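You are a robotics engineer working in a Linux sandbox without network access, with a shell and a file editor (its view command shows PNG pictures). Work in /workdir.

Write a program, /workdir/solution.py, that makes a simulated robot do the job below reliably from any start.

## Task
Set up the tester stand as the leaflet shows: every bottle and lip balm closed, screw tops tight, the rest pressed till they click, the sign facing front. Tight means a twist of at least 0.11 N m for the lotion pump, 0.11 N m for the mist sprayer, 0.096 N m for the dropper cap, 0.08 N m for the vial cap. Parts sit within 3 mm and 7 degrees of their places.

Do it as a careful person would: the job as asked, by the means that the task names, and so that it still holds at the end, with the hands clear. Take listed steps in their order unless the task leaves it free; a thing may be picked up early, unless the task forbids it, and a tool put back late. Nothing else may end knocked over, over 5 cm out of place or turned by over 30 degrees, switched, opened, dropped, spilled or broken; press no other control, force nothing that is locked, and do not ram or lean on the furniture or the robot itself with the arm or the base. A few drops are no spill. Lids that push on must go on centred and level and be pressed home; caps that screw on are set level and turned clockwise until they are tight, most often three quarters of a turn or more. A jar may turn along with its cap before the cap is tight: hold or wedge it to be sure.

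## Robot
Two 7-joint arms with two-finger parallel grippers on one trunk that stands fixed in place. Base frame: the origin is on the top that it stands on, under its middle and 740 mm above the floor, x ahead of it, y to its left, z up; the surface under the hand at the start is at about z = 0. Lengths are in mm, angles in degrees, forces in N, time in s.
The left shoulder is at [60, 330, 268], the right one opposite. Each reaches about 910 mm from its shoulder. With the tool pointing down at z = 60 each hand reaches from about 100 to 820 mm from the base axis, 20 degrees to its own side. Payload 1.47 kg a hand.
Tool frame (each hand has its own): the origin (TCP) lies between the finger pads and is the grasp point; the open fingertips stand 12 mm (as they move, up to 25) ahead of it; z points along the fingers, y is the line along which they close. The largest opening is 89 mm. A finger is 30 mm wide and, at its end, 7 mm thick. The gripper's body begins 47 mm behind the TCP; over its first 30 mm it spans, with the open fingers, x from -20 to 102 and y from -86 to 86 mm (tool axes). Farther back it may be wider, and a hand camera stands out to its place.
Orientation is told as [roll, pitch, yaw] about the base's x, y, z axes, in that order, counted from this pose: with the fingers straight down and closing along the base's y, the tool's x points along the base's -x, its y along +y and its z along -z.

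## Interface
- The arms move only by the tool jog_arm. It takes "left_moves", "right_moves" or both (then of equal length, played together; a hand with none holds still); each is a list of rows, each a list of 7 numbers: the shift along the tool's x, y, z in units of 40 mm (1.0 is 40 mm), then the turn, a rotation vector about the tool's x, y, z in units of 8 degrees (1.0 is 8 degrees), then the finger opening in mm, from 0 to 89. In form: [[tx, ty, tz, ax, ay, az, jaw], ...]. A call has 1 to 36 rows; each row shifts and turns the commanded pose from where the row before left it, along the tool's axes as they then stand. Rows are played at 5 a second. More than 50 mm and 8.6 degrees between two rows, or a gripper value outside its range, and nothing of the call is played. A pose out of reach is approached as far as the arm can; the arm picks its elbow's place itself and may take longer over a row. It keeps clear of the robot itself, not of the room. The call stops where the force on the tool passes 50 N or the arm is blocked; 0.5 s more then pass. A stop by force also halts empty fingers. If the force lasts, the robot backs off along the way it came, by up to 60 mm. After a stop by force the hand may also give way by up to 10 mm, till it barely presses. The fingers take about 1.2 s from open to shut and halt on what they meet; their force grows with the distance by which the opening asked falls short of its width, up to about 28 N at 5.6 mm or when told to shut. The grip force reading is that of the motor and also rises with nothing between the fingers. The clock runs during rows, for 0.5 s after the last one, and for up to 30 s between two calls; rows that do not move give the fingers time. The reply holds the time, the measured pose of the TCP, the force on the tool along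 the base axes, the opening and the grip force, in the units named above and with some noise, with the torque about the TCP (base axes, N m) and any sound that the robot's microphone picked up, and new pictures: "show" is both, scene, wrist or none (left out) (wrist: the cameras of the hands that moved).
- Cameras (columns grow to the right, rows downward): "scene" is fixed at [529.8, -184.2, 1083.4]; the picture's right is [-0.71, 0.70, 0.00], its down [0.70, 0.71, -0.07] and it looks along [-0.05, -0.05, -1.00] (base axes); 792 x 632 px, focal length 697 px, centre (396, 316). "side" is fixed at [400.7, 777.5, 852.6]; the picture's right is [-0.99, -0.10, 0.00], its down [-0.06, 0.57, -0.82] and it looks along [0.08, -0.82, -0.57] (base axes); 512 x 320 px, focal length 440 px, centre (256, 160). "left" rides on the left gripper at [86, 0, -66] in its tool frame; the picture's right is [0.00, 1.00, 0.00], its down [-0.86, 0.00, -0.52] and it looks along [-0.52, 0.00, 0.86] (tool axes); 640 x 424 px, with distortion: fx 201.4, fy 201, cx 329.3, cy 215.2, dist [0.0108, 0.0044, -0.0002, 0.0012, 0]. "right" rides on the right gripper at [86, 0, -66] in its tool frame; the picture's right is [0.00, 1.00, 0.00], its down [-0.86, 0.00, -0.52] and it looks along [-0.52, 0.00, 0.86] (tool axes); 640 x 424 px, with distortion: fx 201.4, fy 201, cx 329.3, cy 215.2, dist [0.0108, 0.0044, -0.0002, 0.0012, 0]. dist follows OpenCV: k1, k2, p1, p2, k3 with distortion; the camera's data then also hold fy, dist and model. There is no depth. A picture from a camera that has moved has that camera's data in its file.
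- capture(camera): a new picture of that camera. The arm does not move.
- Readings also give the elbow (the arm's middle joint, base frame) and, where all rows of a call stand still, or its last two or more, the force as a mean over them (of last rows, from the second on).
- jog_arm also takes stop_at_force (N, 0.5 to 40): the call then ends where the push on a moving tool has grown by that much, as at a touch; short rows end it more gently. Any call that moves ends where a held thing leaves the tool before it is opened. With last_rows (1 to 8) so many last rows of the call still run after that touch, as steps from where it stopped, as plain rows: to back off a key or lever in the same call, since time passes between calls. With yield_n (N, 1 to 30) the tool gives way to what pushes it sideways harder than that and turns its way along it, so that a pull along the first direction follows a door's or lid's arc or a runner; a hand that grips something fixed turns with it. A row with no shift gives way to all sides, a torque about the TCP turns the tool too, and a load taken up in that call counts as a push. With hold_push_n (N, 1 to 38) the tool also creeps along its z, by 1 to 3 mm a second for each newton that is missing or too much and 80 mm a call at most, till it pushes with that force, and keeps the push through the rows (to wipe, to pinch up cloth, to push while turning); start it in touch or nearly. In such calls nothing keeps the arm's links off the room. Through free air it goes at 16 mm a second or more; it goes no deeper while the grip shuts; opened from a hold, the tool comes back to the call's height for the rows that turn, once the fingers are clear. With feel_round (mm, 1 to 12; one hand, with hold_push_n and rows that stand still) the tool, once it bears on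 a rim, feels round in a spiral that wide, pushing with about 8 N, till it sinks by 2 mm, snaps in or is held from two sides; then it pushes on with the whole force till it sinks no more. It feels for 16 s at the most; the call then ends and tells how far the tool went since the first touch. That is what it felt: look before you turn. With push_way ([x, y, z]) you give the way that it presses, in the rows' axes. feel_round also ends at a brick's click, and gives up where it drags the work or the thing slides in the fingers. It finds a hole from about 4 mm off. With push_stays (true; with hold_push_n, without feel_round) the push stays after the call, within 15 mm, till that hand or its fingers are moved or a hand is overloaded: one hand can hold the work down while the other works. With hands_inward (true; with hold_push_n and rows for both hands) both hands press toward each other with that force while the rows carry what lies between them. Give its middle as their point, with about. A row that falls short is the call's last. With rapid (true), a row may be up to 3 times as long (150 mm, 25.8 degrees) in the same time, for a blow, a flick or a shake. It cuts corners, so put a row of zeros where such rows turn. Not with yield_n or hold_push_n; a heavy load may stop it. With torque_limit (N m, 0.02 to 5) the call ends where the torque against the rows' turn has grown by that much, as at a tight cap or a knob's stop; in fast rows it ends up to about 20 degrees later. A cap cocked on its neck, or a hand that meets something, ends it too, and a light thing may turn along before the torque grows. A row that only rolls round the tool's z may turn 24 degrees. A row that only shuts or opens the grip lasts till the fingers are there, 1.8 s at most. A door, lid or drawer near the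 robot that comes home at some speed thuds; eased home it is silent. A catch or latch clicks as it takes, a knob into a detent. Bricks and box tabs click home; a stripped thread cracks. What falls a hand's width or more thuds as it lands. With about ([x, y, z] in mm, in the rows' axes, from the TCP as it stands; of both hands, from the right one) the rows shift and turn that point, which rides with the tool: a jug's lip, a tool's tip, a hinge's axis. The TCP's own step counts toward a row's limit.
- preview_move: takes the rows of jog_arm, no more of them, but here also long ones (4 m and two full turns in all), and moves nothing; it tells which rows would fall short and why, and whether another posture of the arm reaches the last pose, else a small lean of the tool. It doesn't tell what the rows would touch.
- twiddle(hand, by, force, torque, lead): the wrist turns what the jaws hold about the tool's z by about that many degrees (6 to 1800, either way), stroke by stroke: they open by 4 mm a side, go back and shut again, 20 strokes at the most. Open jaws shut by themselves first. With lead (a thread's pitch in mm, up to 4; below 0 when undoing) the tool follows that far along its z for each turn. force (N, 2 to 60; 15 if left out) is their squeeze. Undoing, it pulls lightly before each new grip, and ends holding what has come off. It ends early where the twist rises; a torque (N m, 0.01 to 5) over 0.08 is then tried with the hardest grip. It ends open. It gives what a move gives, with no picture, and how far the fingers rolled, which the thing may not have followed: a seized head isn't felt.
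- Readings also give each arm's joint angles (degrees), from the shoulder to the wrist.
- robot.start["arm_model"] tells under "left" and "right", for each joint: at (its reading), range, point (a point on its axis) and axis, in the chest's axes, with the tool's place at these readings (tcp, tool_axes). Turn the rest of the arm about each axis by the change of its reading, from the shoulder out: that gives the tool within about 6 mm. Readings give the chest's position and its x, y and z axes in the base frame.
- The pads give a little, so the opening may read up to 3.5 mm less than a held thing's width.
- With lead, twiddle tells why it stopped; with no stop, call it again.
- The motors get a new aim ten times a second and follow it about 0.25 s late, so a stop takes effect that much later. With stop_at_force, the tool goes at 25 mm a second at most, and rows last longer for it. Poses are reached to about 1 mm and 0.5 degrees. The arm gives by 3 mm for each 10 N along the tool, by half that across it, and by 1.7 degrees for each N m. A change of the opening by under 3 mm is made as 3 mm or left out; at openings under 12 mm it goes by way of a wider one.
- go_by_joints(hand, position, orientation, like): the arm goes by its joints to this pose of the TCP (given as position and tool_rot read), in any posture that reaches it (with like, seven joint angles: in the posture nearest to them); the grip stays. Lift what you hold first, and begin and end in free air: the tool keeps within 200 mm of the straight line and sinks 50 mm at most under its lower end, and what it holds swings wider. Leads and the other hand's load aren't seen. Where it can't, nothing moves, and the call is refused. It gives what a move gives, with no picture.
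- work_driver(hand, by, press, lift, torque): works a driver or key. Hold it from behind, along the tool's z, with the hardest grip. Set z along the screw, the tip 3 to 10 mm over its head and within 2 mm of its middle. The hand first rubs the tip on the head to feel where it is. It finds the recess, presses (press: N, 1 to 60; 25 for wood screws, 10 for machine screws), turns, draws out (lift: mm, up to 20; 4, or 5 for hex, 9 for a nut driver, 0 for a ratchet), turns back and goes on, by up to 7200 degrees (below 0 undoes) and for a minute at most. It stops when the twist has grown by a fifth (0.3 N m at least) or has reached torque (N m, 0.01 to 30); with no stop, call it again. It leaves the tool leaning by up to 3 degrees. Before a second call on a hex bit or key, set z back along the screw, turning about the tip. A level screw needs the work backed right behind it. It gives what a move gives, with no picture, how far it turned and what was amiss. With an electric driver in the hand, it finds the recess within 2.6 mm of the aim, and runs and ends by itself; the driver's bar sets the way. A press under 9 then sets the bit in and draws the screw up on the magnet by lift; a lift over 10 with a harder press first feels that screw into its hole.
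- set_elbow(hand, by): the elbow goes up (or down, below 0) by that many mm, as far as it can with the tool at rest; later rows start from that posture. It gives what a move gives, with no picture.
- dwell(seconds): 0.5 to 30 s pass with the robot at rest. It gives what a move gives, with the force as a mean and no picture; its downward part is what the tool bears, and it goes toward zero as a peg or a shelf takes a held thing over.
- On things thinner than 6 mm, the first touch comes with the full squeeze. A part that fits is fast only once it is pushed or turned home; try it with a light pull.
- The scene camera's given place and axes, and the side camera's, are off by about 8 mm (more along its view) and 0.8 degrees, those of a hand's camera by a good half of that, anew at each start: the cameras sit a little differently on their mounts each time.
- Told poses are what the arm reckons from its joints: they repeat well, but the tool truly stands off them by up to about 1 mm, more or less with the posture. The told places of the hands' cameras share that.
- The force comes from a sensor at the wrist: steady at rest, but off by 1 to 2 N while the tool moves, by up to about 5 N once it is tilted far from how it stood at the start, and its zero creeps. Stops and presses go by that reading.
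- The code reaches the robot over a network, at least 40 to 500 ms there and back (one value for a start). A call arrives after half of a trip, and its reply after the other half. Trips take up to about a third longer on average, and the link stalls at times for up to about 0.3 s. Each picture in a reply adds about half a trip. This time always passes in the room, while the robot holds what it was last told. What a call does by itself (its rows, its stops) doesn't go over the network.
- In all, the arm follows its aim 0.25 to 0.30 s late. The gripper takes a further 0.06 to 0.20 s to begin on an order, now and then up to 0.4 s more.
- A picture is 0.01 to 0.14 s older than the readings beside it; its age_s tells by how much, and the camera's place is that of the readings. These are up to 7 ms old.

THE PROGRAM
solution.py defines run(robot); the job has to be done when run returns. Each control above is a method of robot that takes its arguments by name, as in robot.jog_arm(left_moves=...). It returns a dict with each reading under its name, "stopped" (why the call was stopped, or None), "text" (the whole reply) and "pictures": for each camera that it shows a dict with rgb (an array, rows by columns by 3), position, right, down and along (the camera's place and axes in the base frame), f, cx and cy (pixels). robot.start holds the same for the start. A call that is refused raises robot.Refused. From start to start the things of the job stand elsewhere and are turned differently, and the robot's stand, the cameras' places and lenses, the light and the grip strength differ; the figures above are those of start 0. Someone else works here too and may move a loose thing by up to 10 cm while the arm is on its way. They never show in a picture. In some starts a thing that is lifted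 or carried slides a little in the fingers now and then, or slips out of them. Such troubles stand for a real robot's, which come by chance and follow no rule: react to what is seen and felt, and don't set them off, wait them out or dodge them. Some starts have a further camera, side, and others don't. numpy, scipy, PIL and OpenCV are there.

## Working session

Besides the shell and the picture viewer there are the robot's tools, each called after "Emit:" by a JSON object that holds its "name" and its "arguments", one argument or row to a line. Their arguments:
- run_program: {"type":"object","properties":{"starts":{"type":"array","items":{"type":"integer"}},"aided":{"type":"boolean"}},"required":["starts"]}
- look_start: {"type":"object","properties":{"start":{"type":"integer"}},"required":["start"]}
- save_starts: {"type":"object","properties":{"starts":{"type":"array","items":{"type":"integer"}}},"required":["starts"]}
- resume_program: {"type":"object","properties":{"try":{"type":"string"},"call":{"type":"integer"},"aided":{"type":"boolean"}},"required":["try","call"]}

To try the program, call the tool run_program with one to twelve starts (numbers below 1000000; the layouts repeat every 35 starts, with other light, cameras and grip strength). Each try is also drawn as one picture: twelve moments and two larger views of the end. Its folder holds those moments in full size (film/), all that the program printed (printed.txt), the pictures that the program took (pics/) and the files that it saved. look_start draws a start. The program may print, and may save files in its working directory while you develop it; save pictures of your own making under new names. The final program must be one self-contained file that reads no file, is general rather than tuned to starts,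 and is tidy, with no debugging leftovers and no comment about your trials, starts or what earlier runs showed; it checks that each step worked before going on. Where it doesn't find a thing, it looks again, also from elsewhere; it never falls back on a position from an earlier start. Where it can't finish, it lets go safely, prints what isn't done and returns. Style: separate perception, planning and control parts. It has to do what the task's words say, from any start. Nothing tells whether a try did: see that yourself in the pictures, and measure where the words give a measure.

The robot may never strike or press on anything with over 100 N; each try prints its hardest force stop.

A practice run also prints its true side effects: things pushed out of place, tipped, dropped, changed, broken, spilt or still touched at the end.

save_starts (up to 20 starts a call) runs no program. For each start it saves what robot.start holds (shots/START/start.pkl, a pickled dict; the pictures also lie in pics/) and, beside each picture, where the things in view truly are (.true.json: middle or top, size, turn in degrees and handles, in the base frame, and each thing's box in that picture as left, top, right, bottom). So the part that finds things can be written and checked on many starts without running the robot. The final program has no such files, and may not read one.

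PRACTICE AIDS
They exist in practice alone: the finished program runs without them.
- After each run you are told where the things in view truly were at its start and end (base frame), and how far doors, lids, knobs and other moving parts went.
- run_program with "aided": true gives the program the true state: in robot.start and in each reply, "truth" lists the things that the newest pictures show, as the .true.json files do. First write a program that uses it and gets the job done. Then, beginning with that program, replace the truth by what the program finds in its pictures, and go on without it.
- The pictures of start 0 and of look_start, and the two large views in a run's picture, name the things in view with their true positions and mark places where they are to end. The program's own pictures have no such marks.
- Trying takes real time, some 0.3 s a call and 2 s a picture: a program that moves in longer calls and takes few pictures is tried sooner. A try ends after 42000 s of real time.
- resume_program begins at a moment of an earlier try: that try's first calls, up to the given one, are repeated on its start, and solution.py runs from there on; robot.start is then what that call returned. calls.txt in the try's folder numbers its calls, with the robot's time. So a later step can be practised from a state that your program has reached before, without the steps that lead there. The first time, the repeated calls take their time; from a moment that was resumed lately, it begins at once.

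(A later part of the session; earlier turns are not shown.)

View /workdir/pics/m.png

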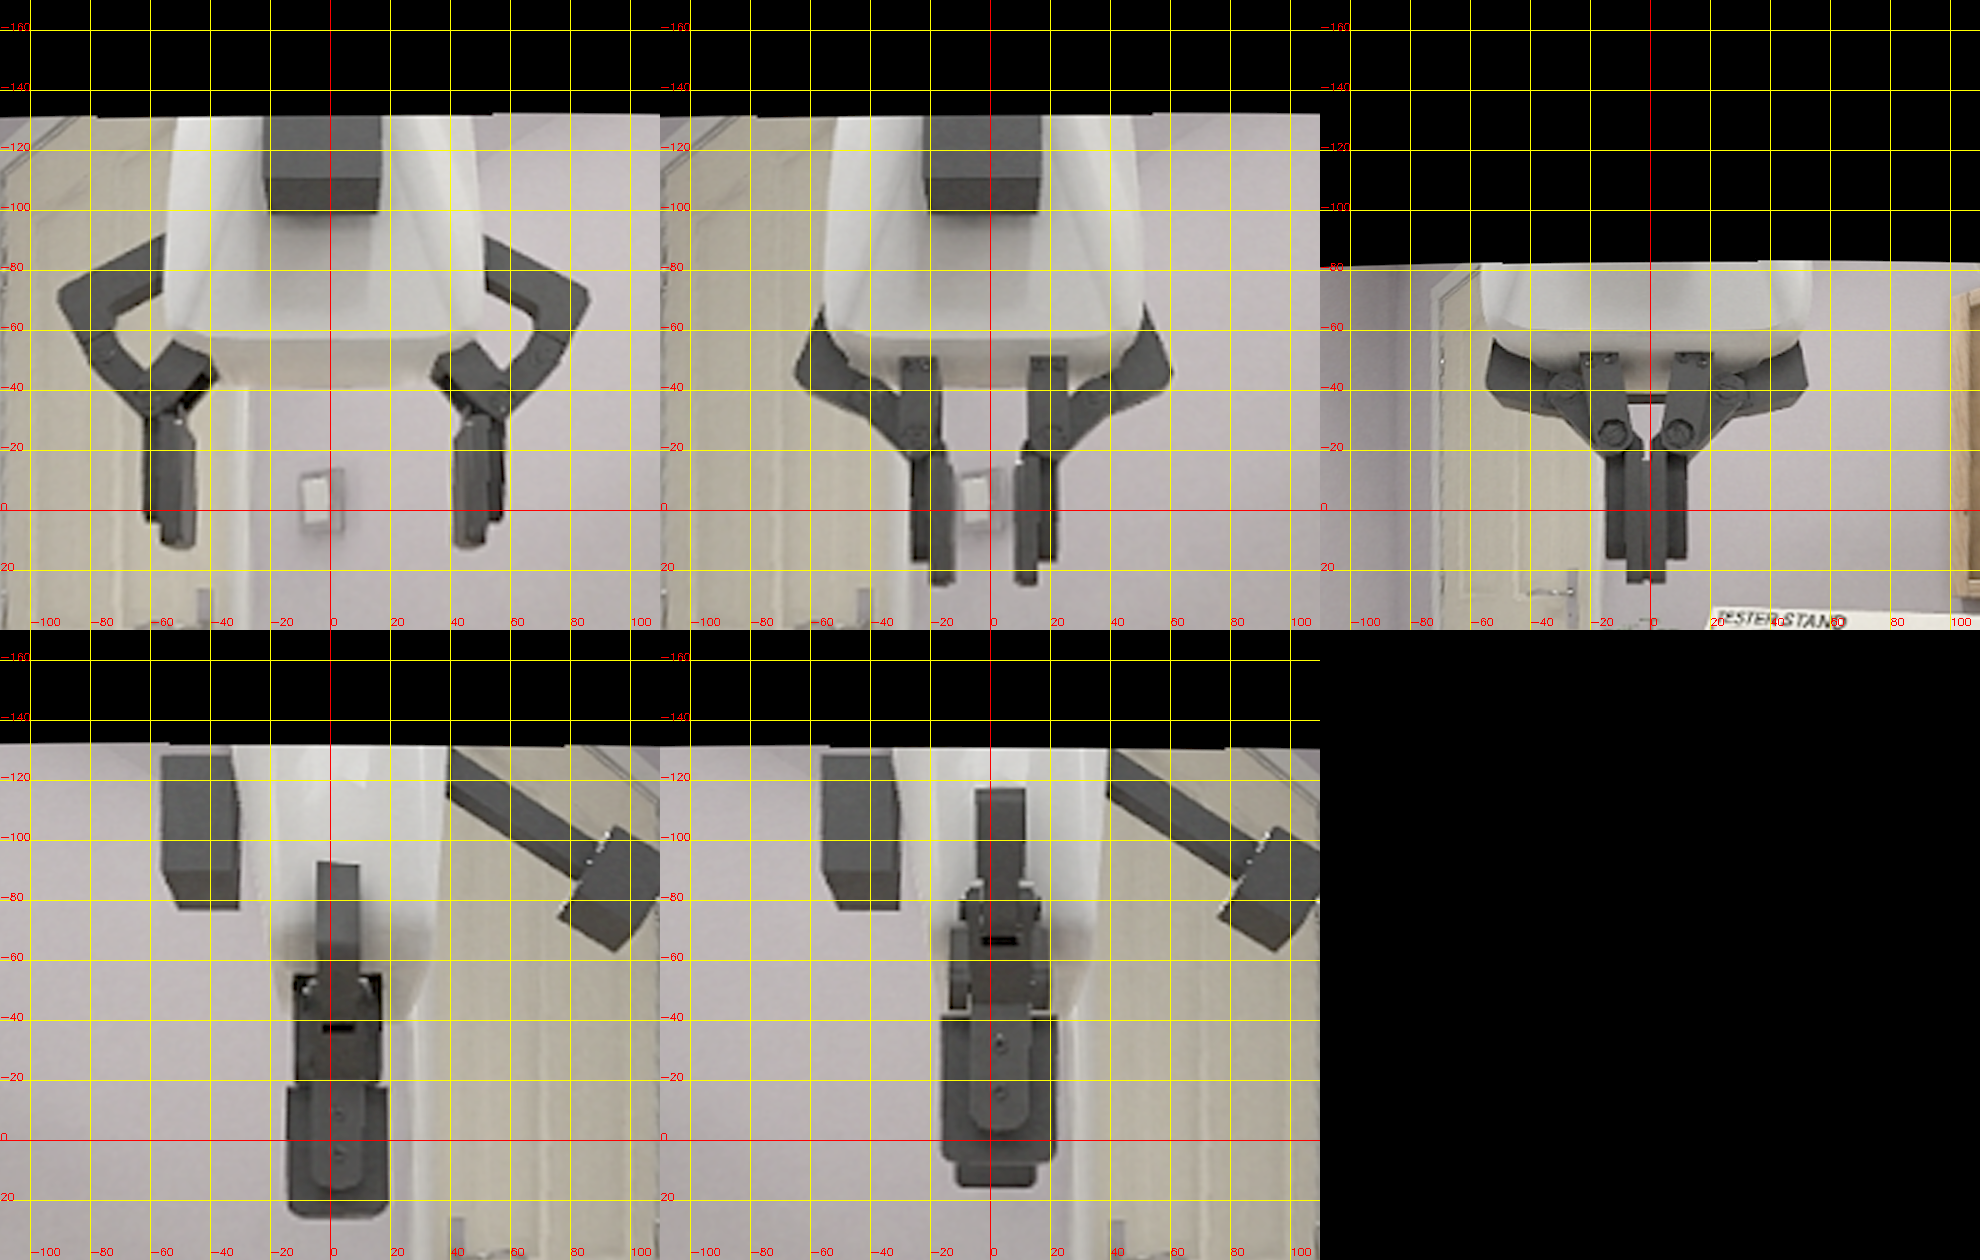

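View /workdir/pics/m.png

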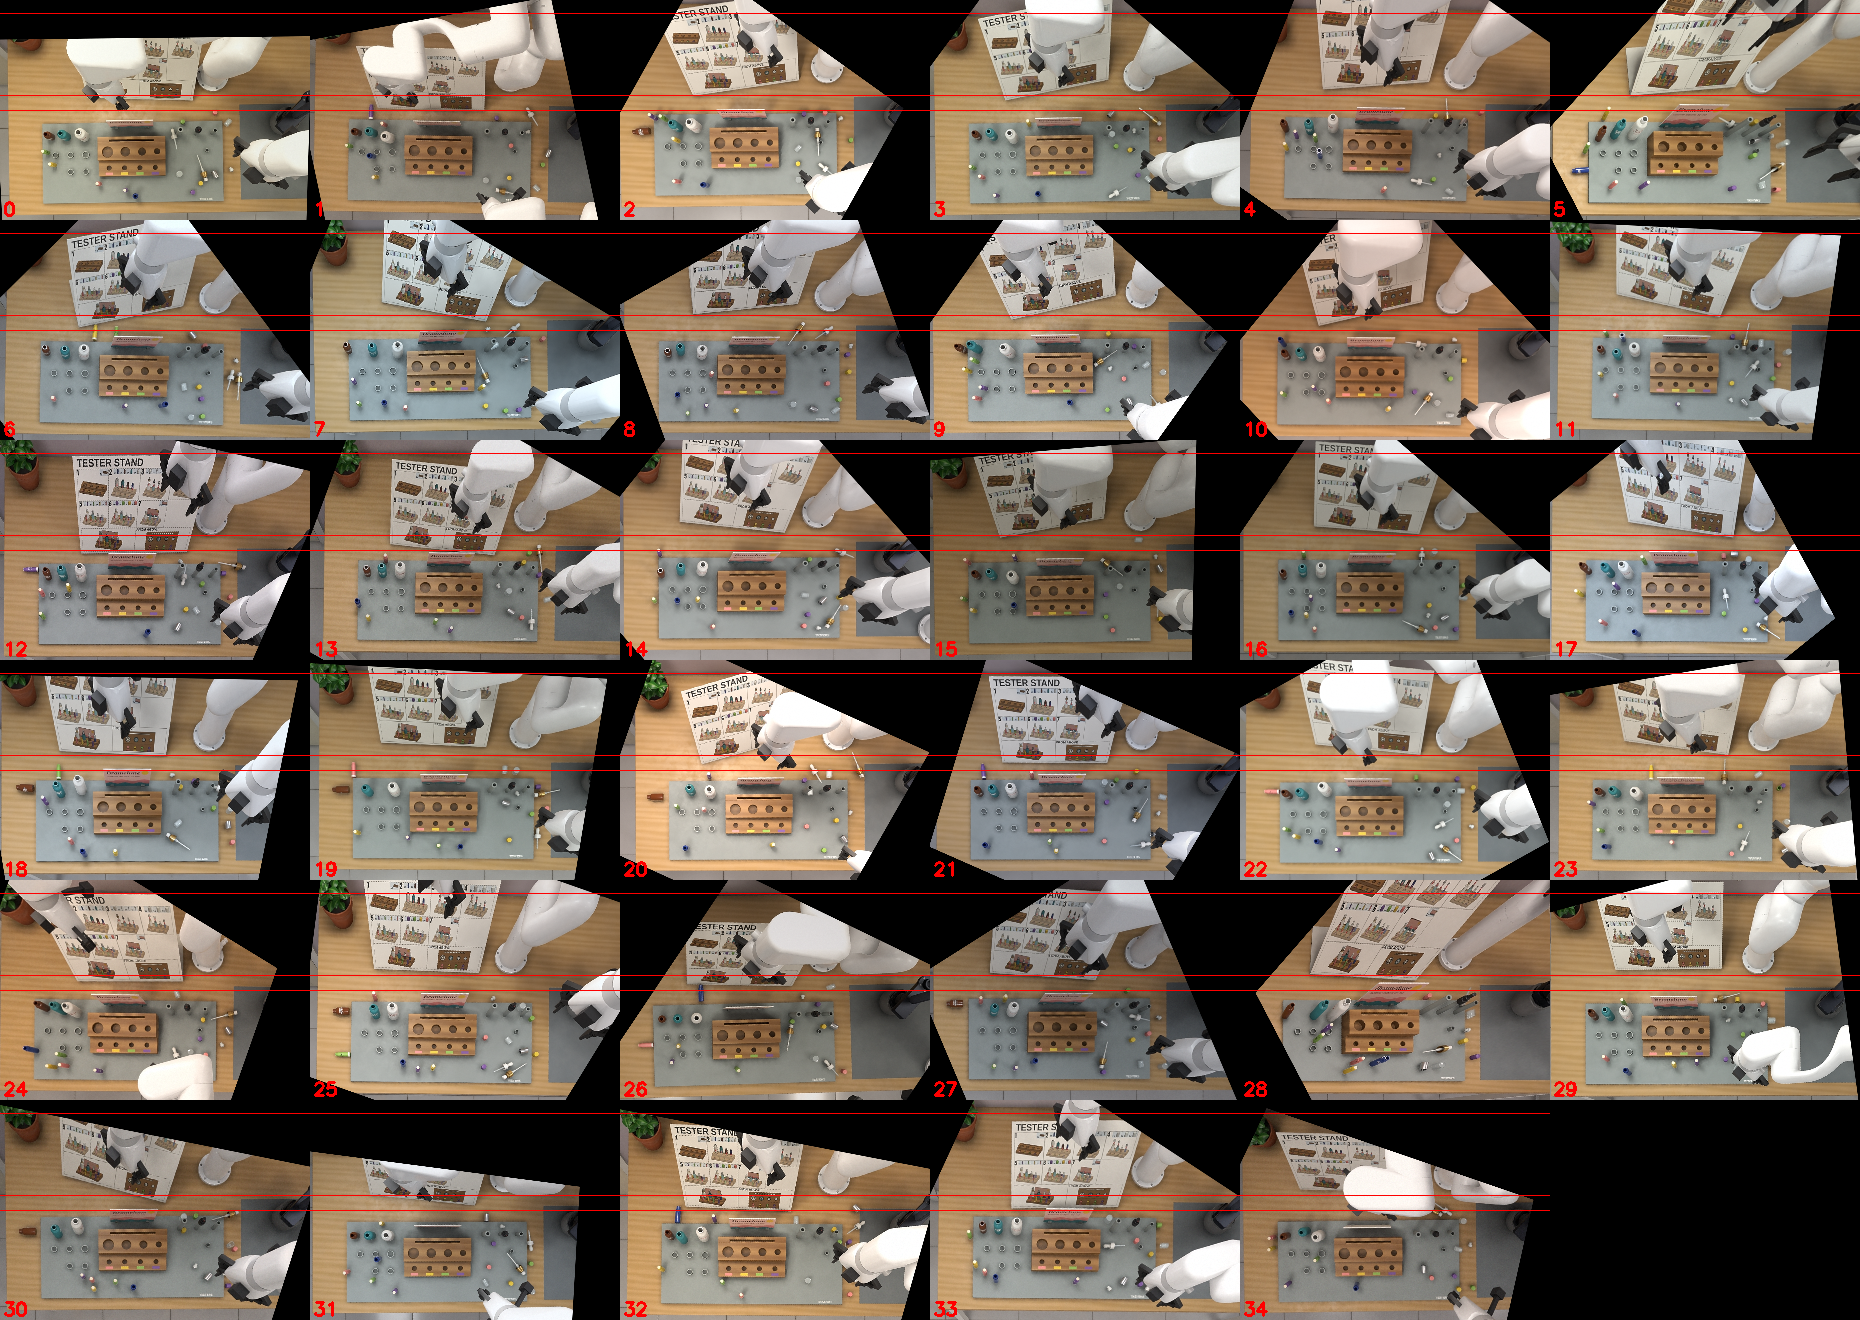

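```bash
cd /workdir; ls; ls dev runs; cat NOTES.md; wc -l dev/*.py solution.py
```

```text
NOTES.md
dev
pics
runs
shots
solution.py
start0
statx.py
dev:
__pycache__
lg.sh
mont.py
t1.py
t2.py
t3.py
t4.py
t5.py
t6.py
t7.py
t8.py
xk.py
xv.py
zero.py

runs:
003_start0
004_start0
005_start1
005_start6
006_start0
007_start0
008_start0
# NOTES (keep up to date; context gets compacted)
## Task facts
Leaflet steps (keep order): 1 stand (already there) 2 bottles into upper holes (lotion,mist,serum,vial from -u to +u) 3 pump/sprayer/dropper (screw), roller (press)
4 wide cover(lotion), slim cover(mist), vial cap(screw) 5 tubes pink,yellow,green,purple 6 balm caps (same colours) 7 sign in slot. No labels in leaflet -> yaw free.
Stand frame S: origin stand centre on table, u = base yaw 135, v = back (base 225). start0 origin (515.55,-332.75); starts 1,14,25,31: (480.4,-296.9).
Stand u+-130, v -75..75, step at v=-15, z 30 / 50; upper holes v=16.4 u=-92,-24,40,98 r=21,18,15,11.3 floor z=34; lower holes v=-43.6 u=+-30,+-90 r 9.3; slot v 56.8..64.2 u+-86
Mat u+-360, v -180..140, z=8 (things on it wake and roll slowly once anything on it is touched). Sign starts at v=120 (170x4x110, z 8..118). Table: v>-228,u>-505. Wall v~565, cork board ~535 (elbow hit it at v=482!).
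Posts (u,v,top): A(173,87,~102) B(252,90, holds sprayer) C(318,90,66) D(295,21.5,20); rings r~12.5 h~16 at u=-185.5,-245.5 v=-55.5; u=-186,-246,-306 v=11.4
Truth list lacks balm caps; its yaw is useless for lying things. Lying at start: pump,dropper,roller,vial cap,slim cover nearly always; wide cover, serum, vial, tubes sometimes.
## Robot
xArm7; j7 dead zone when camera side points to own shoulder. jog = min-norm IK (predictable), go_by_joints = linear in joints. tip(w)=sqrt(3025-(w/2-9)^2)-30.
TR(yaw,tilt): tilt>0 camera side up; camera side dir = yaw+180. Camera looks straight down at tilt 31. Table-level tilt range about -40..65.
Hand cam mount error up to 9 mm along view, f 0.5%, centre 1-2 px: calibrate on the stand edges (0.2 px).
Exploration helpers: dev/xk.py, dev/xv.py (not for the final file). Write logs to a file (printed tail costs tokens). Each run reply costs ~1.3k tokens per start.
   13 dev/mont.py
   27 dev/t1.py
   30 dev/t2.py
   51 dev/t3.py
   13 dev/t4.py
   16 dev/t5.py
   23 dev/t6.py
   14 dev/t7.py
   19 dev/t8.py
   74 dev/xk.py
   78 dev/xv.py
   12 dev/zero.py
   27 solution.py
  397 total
```

```bash
cd /workdir; cat dev/xk.py; cat dev/xv.py; cat dev/mont.py; cat dev/lg.sh
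```

```text
"""Exploration helpers (development only)."""
import numpy as np, pickle, time, json
from scipy.spatial.transform import Rotation as Rot
np.set_printoptions(precision=2,suppress=True,linewidth=200)
R0=np.diag([-1.,1,-1])
def rpy2R(r): return Rot.from_euler('xyz',r,degrees=True).as_matrix()@R0
def R2rpy(R): return Rot.from_matrix(R@R0).as_euler('xyz',degrees=True)
def TR(yaw,tilt=0): return rpy2R([0,0,yaw])@Rot.from_rotvec([0,np.radians(tilt),0]).as_matrix()
LO=np.array([-175,-116,-175,-3,-175,-95,-175.]);HI=np.array([175,118,175,181,175,178,175.])
def model(h):
    s=1 if h=='right' else -1;y=-330*s
    P=np.array([[60,y,0],[60,y,0],[60,y,293],[112.5,y,293],[35,y,635.5],[35,y,635.5],[-41,y,732.5]])+[0,0,268]
    A=np.array([[0,0,s],[0,1,0]]*4,float)[:7]
    return P,A,np.array([-41,y,882.4+268]),np.diag([-1.,-1,1])
def fk(h,q):
    P,A,T,RT=model(h);R=np.eye(3);t=np.zeros(3);Ps=[];As=[]
    for p,a,x in zip(P,A,q):
        p=R@p+t;a=R@a;Ps.append(p);As.append(a)
        Q=Rot.from_rotvec(a*np.radians(x)).as_matrix();R=Q@R;t=Q@(t-p)+p
    return R@T+t,R@RT,np.array(Ps),np.array(As)
def ik1(h,p,R,q,pull=0.3):
    q=np.array(q,float)
    for it in range(80):
        t,Q,Ps,As=fk(h,q)
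        e=np.r_[(p-t)/300,Rot.from_matrix(R@Q.T).as_rotvec()]
        J=np.vstack([np.cross(As,t-Ps).T/300,As.T])
        Ji=J.T@np.linalg.inv(J@J.T+1e-4*np.eye(6))
        g=np.zeros(7);g[2]=-np.radians(q[2])*(pull if it<60 else 0)
        dq=Ji@e+(np.eye(7)-Ji@J)@g
        dq*=min(1,0.4/(np.abs(dq).max()+1e-9))
        q=q+np.degrees(dq); q[6]=(q[6]+180)%360-180; q=np.clip(q,LO,HI)
    return q,np.linalg.norm(e)*300
def ik(h,p,R):
    s=1 if h=='right' else -1
    w=p-R[:,2]*247
    az=np.degrees(np.arctan2(w[1]+330*s,w[0]-60))
    return ik1(h,p,R,[az*s,10,0,100,0,70,0])
class X:
    def __init__(s,robot):
        import sys; sys.stdout=open("out.txt","w",buffering=1)
        s.robot=robot;s.r=robot.start;s.log=[];s.t0=time.time()
    def rec(s,r,tag=''):
        if 'left_position' in r: s.r=r
        s.log.append((tag,r)); return r
    def pose(s,h): return np.array(s.r[h+'_position']),rpy2R(s.r[h+'_tool_rot'])
    def show(s,h,tag=''):
        r=s.r
        print(f"{time.time()-s.t0:.0f}s t={r['t']}",tag,h,r[h+'_position'],r[h+'_tool_rot'],'q',r[h+'_joint angles'],'F',r[h+'_contact_force'],'M',r[h+'_moment'],'w',r[h+'_grip_width'],r[h+'_grip_force'],r['stopped'])
        ex=[l for l in r['text'].split('\n') if not l.startswith(('t:','left_','right_','chest'))]
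        if ex: print('     ',ex)
    def go(s,h,p,R,tag='go'):
        p=np.array(p,float);q,e=ik(h,p,R)
        try: s.rec(s.robot.go_by_joints(hand=h,position=list(p),orientation=list(R2rpy(R)),like=list(q)),tag)
        except s.robot.Refused as x: print('REFUSED',p,R2rpy(R),q,e,x);return False
        s.show(h,f'{tag} want {q.round(0)} {e:.1f}');return True
    def lin(s,h,p,R=None,jaw=None,step=45,tag='lin',extra=0,**kw):
        p=np.array(p,float);p0,Ra=s.pose(h)
        if R is None:R=Ra
        if jaw is None: jaw=s.jaw.get(h,89) if hasattr(s,'jaw') else 89
        s.jaw={**getattr(s,'jaw',{}),h:jaw}
        rv=Rot.from_matrix(Ra.T@R).as_rotvec()
        n=min(36-extra,int(max(np.linalg.norm(p-p0)/step,np.degrees(np.linalg.norm(rv))/8))+1)
        rows=[];Rc=Ra
        for i in range(n):
            rows.append(list(Rc.T@(p-p0)/n/40)+list(np.degrees(rv)/n/8)+[jaw]); Rc=Rc@Rot.from_rotvec(rv/n).as_matrix()
        rows+=[[0]*6+[jaw]]*extra
        s.rec(s.robot.jog_arm(**{h+'_moves':rows},**kw),tag);s.show(h,tag);return s.r
    def grip(s,h,jaw):
        s.jaw={**getattr(s,'jaw',{}),h:jaw}
        s.rec(s.robot.jog_arm(**{h+'_moves':[[0]*6+[jaw]]*3}),'grip');s.show(h,f'grip {jaw}')
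    def pic(s,c,tag=''):
        r=s.robot.capture(camera=c); r['_pose']={k:v for k,v in s.r.items() if k.startswith(('left_','right_'))}
        s.log.append(('pic '+tag,r)); print(f"{time.time()-s.t0:.0f}s pic",len(s.log)-1,c,tag); return r['pictures'][c]
    def save(s): pickle.dump([('start',s.robot.start)]+s.log,open('log.pkl','wb'))
"""Exploration vision helpers (development only)."""
import numpy as np, cv2, pickle
from scipy.spatial.transform import Rotation as Rot
from scipy.optimize import least_squares
from scipy.ndimage import map_coordinates
from xk import *
from mont import mont
class Cam:
    def __init__(s,p,mount=None):
        s.p=p;s.rgb=p['rgb'];s.R0=np.array([p['right'],p['down'],p['along']]).T
        u,_,v=np.linalg.svd(s.R0);s.R0=u@v;s.t0=np.array(p['position'])
        s.f=np.array([p['f'],p.get('fy',p['f'])]);s.c=np.array([p['cx'],p['cy']]);s.d=np.array(p.get('dist',np.zeros(5)))
        s.set(np.zeros(6) if mount is None else mount)
    def set(s,m):
        s.t=s.t0+s.R0@m[:3];s.R=s.R0@Rot.from_rotvec(np.radians(m[3:6])).as_matrix();s.k=1+(m[6]/100 if len(m)>6 else 0)
        if len(m)>7: s.c=np.array([s.p['cx'],s.p['cy']])+m[7:9]; s.d=np.array(s.p.get('dist',np.zeros(5)))+np.array([m[9],0,0,0,0])/100
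        return s
    def proj(s,X):
        c=(np.asarray(X)-s.t)@s.R;z=np.maximum(c[...,2],1e-3);x=c[...,0]/z;y=c[...,1]/z;r=x*x+y*y;k1,k2,p1,p2,k3=s.d
        g=1+r*(k1+r*(k2+r*k3))
        return np.stack([x*g+2*p1*x*y+p2*(r+2*x*x),y*g+p1*(r+2*y*y)+2*p2*x*y],-1)*s.f*s.k+s.c
    def ray(s,uv):
        K=np.array([[s.f[0]*s.k,0,s.c[0]],[0,s.f[1]*s.k,s.c[1]],[0,0,1]])
        n=cv2.undistortPointsIter(np.array(uv,float).reshape(-1,1,2),K,s.d,None,None,(3,30,1e-8))[:,0]
        return np.c_[n,np.ones(len(n))]@s.R.T
    def onz(s,uv,z):
        d=s.ray(uv);return s.t+d*((z-s.t[2])/d[:,2:])
def pics(run):
    out=[]
    for tag,r in pickle.load(open(run+'/log.pkl','rb')):
        if tag.startswith('pic'):
            for c,p in r['pictures'].items(): p['name']=c;p['pose']=r['_pose'];p['tag']=tag;p['truth']=r.get('truth');out.append(p)
    return out
def M(u,o=(432,-417),yaw=135):
    a=np.radians(yaw);R=np.array([[np.cos(a),-np.sin(a),0],[np.sin(a),np.cos(a),0],[0,0,1]])
    return np.asarray(u)@R.T+[o[0],o[1],0]
def Mi(x,o=(432,-417),yaw=135):
    a=np.radians(yaw);R=np.array([[np.cos(a),-np.sin(a),0],[np.sin(a),np.cos(a),0],[0,0,1]])
    return (np.asarray(x)-[o[0],o[1],0])@R
def tri(cams,uvs):
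    A=np.zeros((3,3));b=np.zeros(3)
    for c,uv in zip(cams,uvs):
        d=c.ray([uv])[0];d/=np.linalg.norm(d);P=np.eye(3)-np.outer(d,d);A+=P;b+=P@c.t
    X=np.linalg.solve(A,b);return X,[np.linalg.norm(c.proj(X)-uv).round(1) for c,uv in zip(cams,uvs)]
def snap(cam,X,T,reach,minc=6):
    uv=cam.proj(X);t=cam.proj(X+T*.1)-uv;n=np.c_[-t[:,1],t[:,0]];n/=np.linalg.norm(n,axis=1)[:,None]+1e-9
    if not hasattr(cam,'fl'): cam.fl=cv2.GaussianBlur(cam.rgb.astype(np.float32),(0,0),.6)
    s=np.arange(-reach-1,reach+1.01,.5)
    G=(uv[:,None]+n[:,None]*s[:,None]).astype(np.float32)
    pr=cv2.remap(cam.fl,G[...,0],G[...,1],cv2.INTER_CUBIC,borderMode=cv2.BORDER_REPLICATE)
    g=np.linalg.norm(pr[:,2:]-pr[:,:-2],axis=2);s=s[1:-1]
    pk=(g[:,1:-1]>=g[:,:-2])&(g[:,1:-1]>g[:,2:])
    sc=np.where(pk,g[:,1:-1]*np.exp(-.5*(s[1:-1]/reach)**2),0);k=sc.argmax(1)+1;i=np.arange(len(k))
    a,b,c=g[i,k-1],g[i,k],g[i,k+1]
    off=s[k]+.25*(a-c)/np.minimum(a-2*b+c,-1e-6)
    h,w=cam.rgb.shape[:2]
    ok=(sc.max(1)>0)&(b>minc)&(uv[:,0]>4)&(uv[:,0]<w-5)&(uv[:,1]>4)&(uv[:,1]<h-5)&((X-cam.t)@cam.R[:,2]>10)
    dark=pr.max(2).min(1)<getattr(cam,'darklim',0)
    return uv+n*off[:,None],n,ok&~dark,b
def circ(c,r,n=40):
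    a=np.arange(n)*2*np.pi/n
    return np.c_[np.cos(a)*r,np.sin(a)*r,0*a]+c,np.c_[-np.sin(a),np.cos(a),0*a]
def seg(a,b,n=20):
    a=np.array(a,float);b=np.array(b,float);t=(np.arange(n)+.5)/n*.9+.05
    return a+np.outer(t,b-a),np.tile((b-a)/np.linalg.norm(b-a),(n,1))
def rect(u0,u1,v0,v1,z,n=8,m=None):
    m=m or n
    return [seg([u0,v0,z],[u1,v0,z],n),seg([u1,v0,z],[u1,v1,z],m),seg([u1,v1,z],[u0,v1,z],n),seg([u0,v1,z],[u0,v0,z],m)]
def draw(cam,X,img=None,sc=3,col=(0,0,255)):
    if img is None: img=cv2.resize(cam.rgb[:,:,::-1],None,fx=sc,fy=sc,interpolation=cv2.INTER_CUBIC)
    for u in (cam.proj(X)+.5)*sc-.5:
        if abs(u).max()<5000: cv2.circle(img,tuple(np.round(u).astype(int).tolist()),1,col,-1)
    return img
def tip(w): return np.sqrt(3025-(w/2-9)**2)-30
def handpose(centre,axis,h_dir,tilt,w,pad=(0,6)):
    """tool pose that has the point `centre` at x=pad[0], pad[1] behind the fingertips"""
    R=TR(np.degrees(np.arctan2(h_dir[1],h_dir[0]))+180,tilt)
    return np.array(centre)-R@[pad[0],0,tip(w)-pad[1]],R
import sys,cv2,numpy as np
def mont(ims,cols,out,scale=1):
    h=max(i.shape[0] for i in ims);w=max(i.shape[1] for i in ims)
    ims=[cv2.copyMakeBorder(i,0,h-i.shape[0],0,w-i.shape[1],0) for i in ims]
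    while len(ims)%cols: ims.append(ims[0]*0)
    m=np.vstack([np.hstack(ims[i:i+cols]) for i in range(0,len(ims),cols)])
    if scale!=1: m=cv2.resize(m,None,fx=scale,fy=scale,interpolation=cv2.INTER_CUBIC if scale>1 else cv2.INTER_AREA)
    cv2.imwrite(out,m)
if __name__=='__main__':
    ims=[]
    for f in sys.argv[3:]:
        i=cv2.imread(f);cv2.putText(i,f.split('/')[-1][:-4],(4,14),0,.5,(0,0,255),1);ims.append(i)
    mont(ims,int(sys.argv[1]),'/workdir/pics/m.png',float(sys.argv[2]))
#!/bin/bash
# compact view of an exploration log
sed -e "s/stopped in row \([0-9]*\) ([a-z]* hand): /STOP\1 /g" -e "s/the force on the tool changed by as much as was asked/touch/g" -e "s/; the commanded pose[^\"']*\('s line, as far along as the tool got\)\?//g" -e "s/\"[a-z]* joints allow a turn about the tool's z of: \[[^]]*\]\",\? \?//" -e "s/ want \[[^]]*\]//" -e 's/^[0-9]*s //' -e 's/ None$//' -e 's/, /,/g' $1 | grep -v '^ *\[\]$' | grep -v '^ *\["STOP[0-9]* touch"\]'
```

View /workdir/start0/pics/000_scene.png

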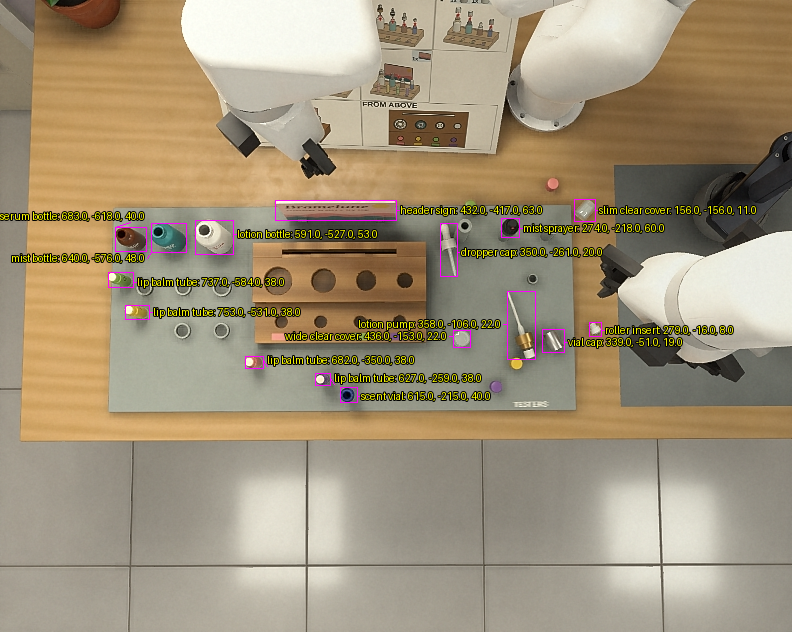

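```bash
cd /workdir; ls runs/006_start0 runs/006_start0/pics runs/004_start0/pics runs/007_start0/pics; cat solution.py; cat runs/007_start0/calls.txt | head -90 | cut -c1-120 | tail -30; cat shots/0/*scene*.true.json 2>/dev/null | head -c 1500; ls shots/0 shots/0/*
```

```text
runs/004_start0/pics:
000_left.json
000_left.png
000_right.json
000_right.png
000_scene.json
000_scene.png
000_side.json
000_side.png
005_right.json
005_right.png
007_right.json
007_right.png
009_right.json
009_right.png
011_right.json
011_right.png
014_right.json
014_right.png
016_right.json
016_right.png
018_right.json
018_right.png
021_right.json
021_right.png
023_right.json
023_right.png
025_right.json
025_right.png
028_right.json
028_right.png
030_right.json
030_right.png
032_right.json
032_right.png
036_left.json
036_left.png
038_left.json
038_left.png
041_left.json
041_left.png
043_left.json
043_left.png
045_left.json
045_left.png
047_left.json
047_left.png
050_left.json
050_left.png
052_left.json
052_left.png
055_left.json
055_left.png
057_left.json
057_left.png
059_left.json
059_left.png
060_scene.json
060_scene.png
061_side.json
061_side.png

runs/006_start0:
calls.txt
film
film.png
log.pkl
out.txt
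pics
printed.txt
solution.py

runs/006_start0/pics:
000_left.json
000_left.png
000_right.json
000_right.png
000_scene.json
000_scene.png
000_side.json
000_side.png
007_left.json
007_left.png
009_left.json
009_left.png
012_left.json
012_left.png
015_left.json
015_left.png
018_left.json
018_left.png
020_left.json
020_left.png
021_side.json
021_side.png
026_right.json
026_right.png
031_right.json
031_right.png
037_right.json
037_right.png
062_left.json
062_left.png
067_left.json
067_left.png
072_left.json
072_left.png
077_left.json
077_left.png

runs/007_start0/pics:
000_left.json
000_left.png
000_right.json
000_right.png
000_scene.json
000_scene.png
000_side.json
000_side.png
007_left.json
007_left.png
010_left.json
010_left.png
012_left.json
012_left.png
016_left.json
016_left.png
018_left.json
018_left.png
020_left.json
020_left.png
030_left.json
030_left.png
035_right.json
035_right.png
048_left.json
048_left.png
053_right.json
053_right.png
066_left.json
066_left.png
071_right.json
071_right.png
084_left.json
084_left.png
089_right.json
089_right.png
101_left.json
101_left.png
105_right.json
105_right.png
107_right.json
107_right.png
109_right.json
109_right.png
import sys; sys.path.insert(0,'/workdir/dev')
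from xv import *
def run(robot):
    x=X(robot)
    W=lambda *u:M(u,(515.55,-332.75))
    x.jaw={'right':45}
    x.lin('right',[430,-230,230])
    x.go('left',[450,10,230],TR(90,105))
    x.go('right',[450,-190,330],TR(90))
    for j in (89,40,20):
        x.grip('right',j);x.pic('left',f'hand{j}')
    x.go('right',[450,-190,330],TR(180))
    for j in (20,40,89):
        x.grip('right',j);x.pic('left',f'hand{j}')
    x.go('right',[430,-230,230],TR(135))
    x.rec(robot.set_elbow(hand='right',by=-60));x.show('right')
    x.grip('right',45)
    p=np.array([274,-218,175.]);R=TR(135)
    q,e=ik1('right',p,R,[80,-50,-50,160,-30,60,90],0);print(q,e,Mi(fk('right',q)[2][3],(515.55,-332.75)))
    x.rec(robot.go_by_joints(hand='right',position=list(p),orientation=list(R2rpy(R)),like=list(q)));x.show('right')
    x.lin('right',[274,-218,108-36+25],stop_at_force=8);x.grip('right',0);x.lin('right',[274,-218,175])
    x.lin('right',[330,-218,190]);x.go('right',[450,-200,330],TR(90))
    x.lin('right',[450,-90,320]);x.pic('left','sprayer');x.lin('right',[450,-200,330])
    x.go('right',W(-24,16.4,230),TR(135));x.lin('right',W(-24,16.4,215),TR(135));x.pic('right','spr over')
    x.lin('right',W(-24,16.4,150),TR(135),step=5,stop_at_force=4);x.pic('right','spr in')
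    x.lin('right',W(-24,16.4,110),TR(135),step=2,stop_at_force=4);x.pic('right','spr on')
    x.save()
58 102.8 s jog_arm
59 104.0 s jog_arm
60 105.6 s jog_arm
61 111.2 s jog_arm
62 113.0 s jog_arm
63 115.0 s jog_arm
64 117.6 s jog_arm
65 119.6 s jog_arm
66 119.7 s capture
67 121.8 s jog_arm
68 123.6 s jog_arm
69 124.8 s jog_arm
70 124.9 s capture
71 127.6 s jog_arm
72 129.2 s jog_arm
73 130.4 s jog_arm
74 132.9 s jog_arm
75 138.5 s jog_arm
76 140.3 s jog_arm
77 141.6 s jog_arm
78 143.4 s jog_arm
79 145.4 s jog_arm
80 145.5 s capture
81 147.5 s jog_arm
82 149.3 s jog_arm
83 149.4 s capture
84 153.5 s jog_arm
85 153.6 s capture
86 156.0 s jog_arm
87 156.1 s capture
shots/0/start.pkl

shots/0:
pics
start.pkl

shots/0/pics:
000_left.json
000_left.png
000_left.true.json
000_right.json
000_right.png
000_right.true.json
000_scene.json
000_scene.png
000_scene.true.json
000_side.json
000_side.png
000_side.true.json
```

```bash
cd /workdir; python dev/mont.py 2 1.2 runs/006_start0/pics/0{07,09,12,15,18,20}_left.png; cp pics/m.png pics/m1.png; python dev/mont.py 2 1.2 runs/007_start0/pics/0{48,66,84}_left.png runs/007_start0/pics/{053,071,089}_right.png; cp pics/m.png pics/m2.png
```

```text
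(no output)
```

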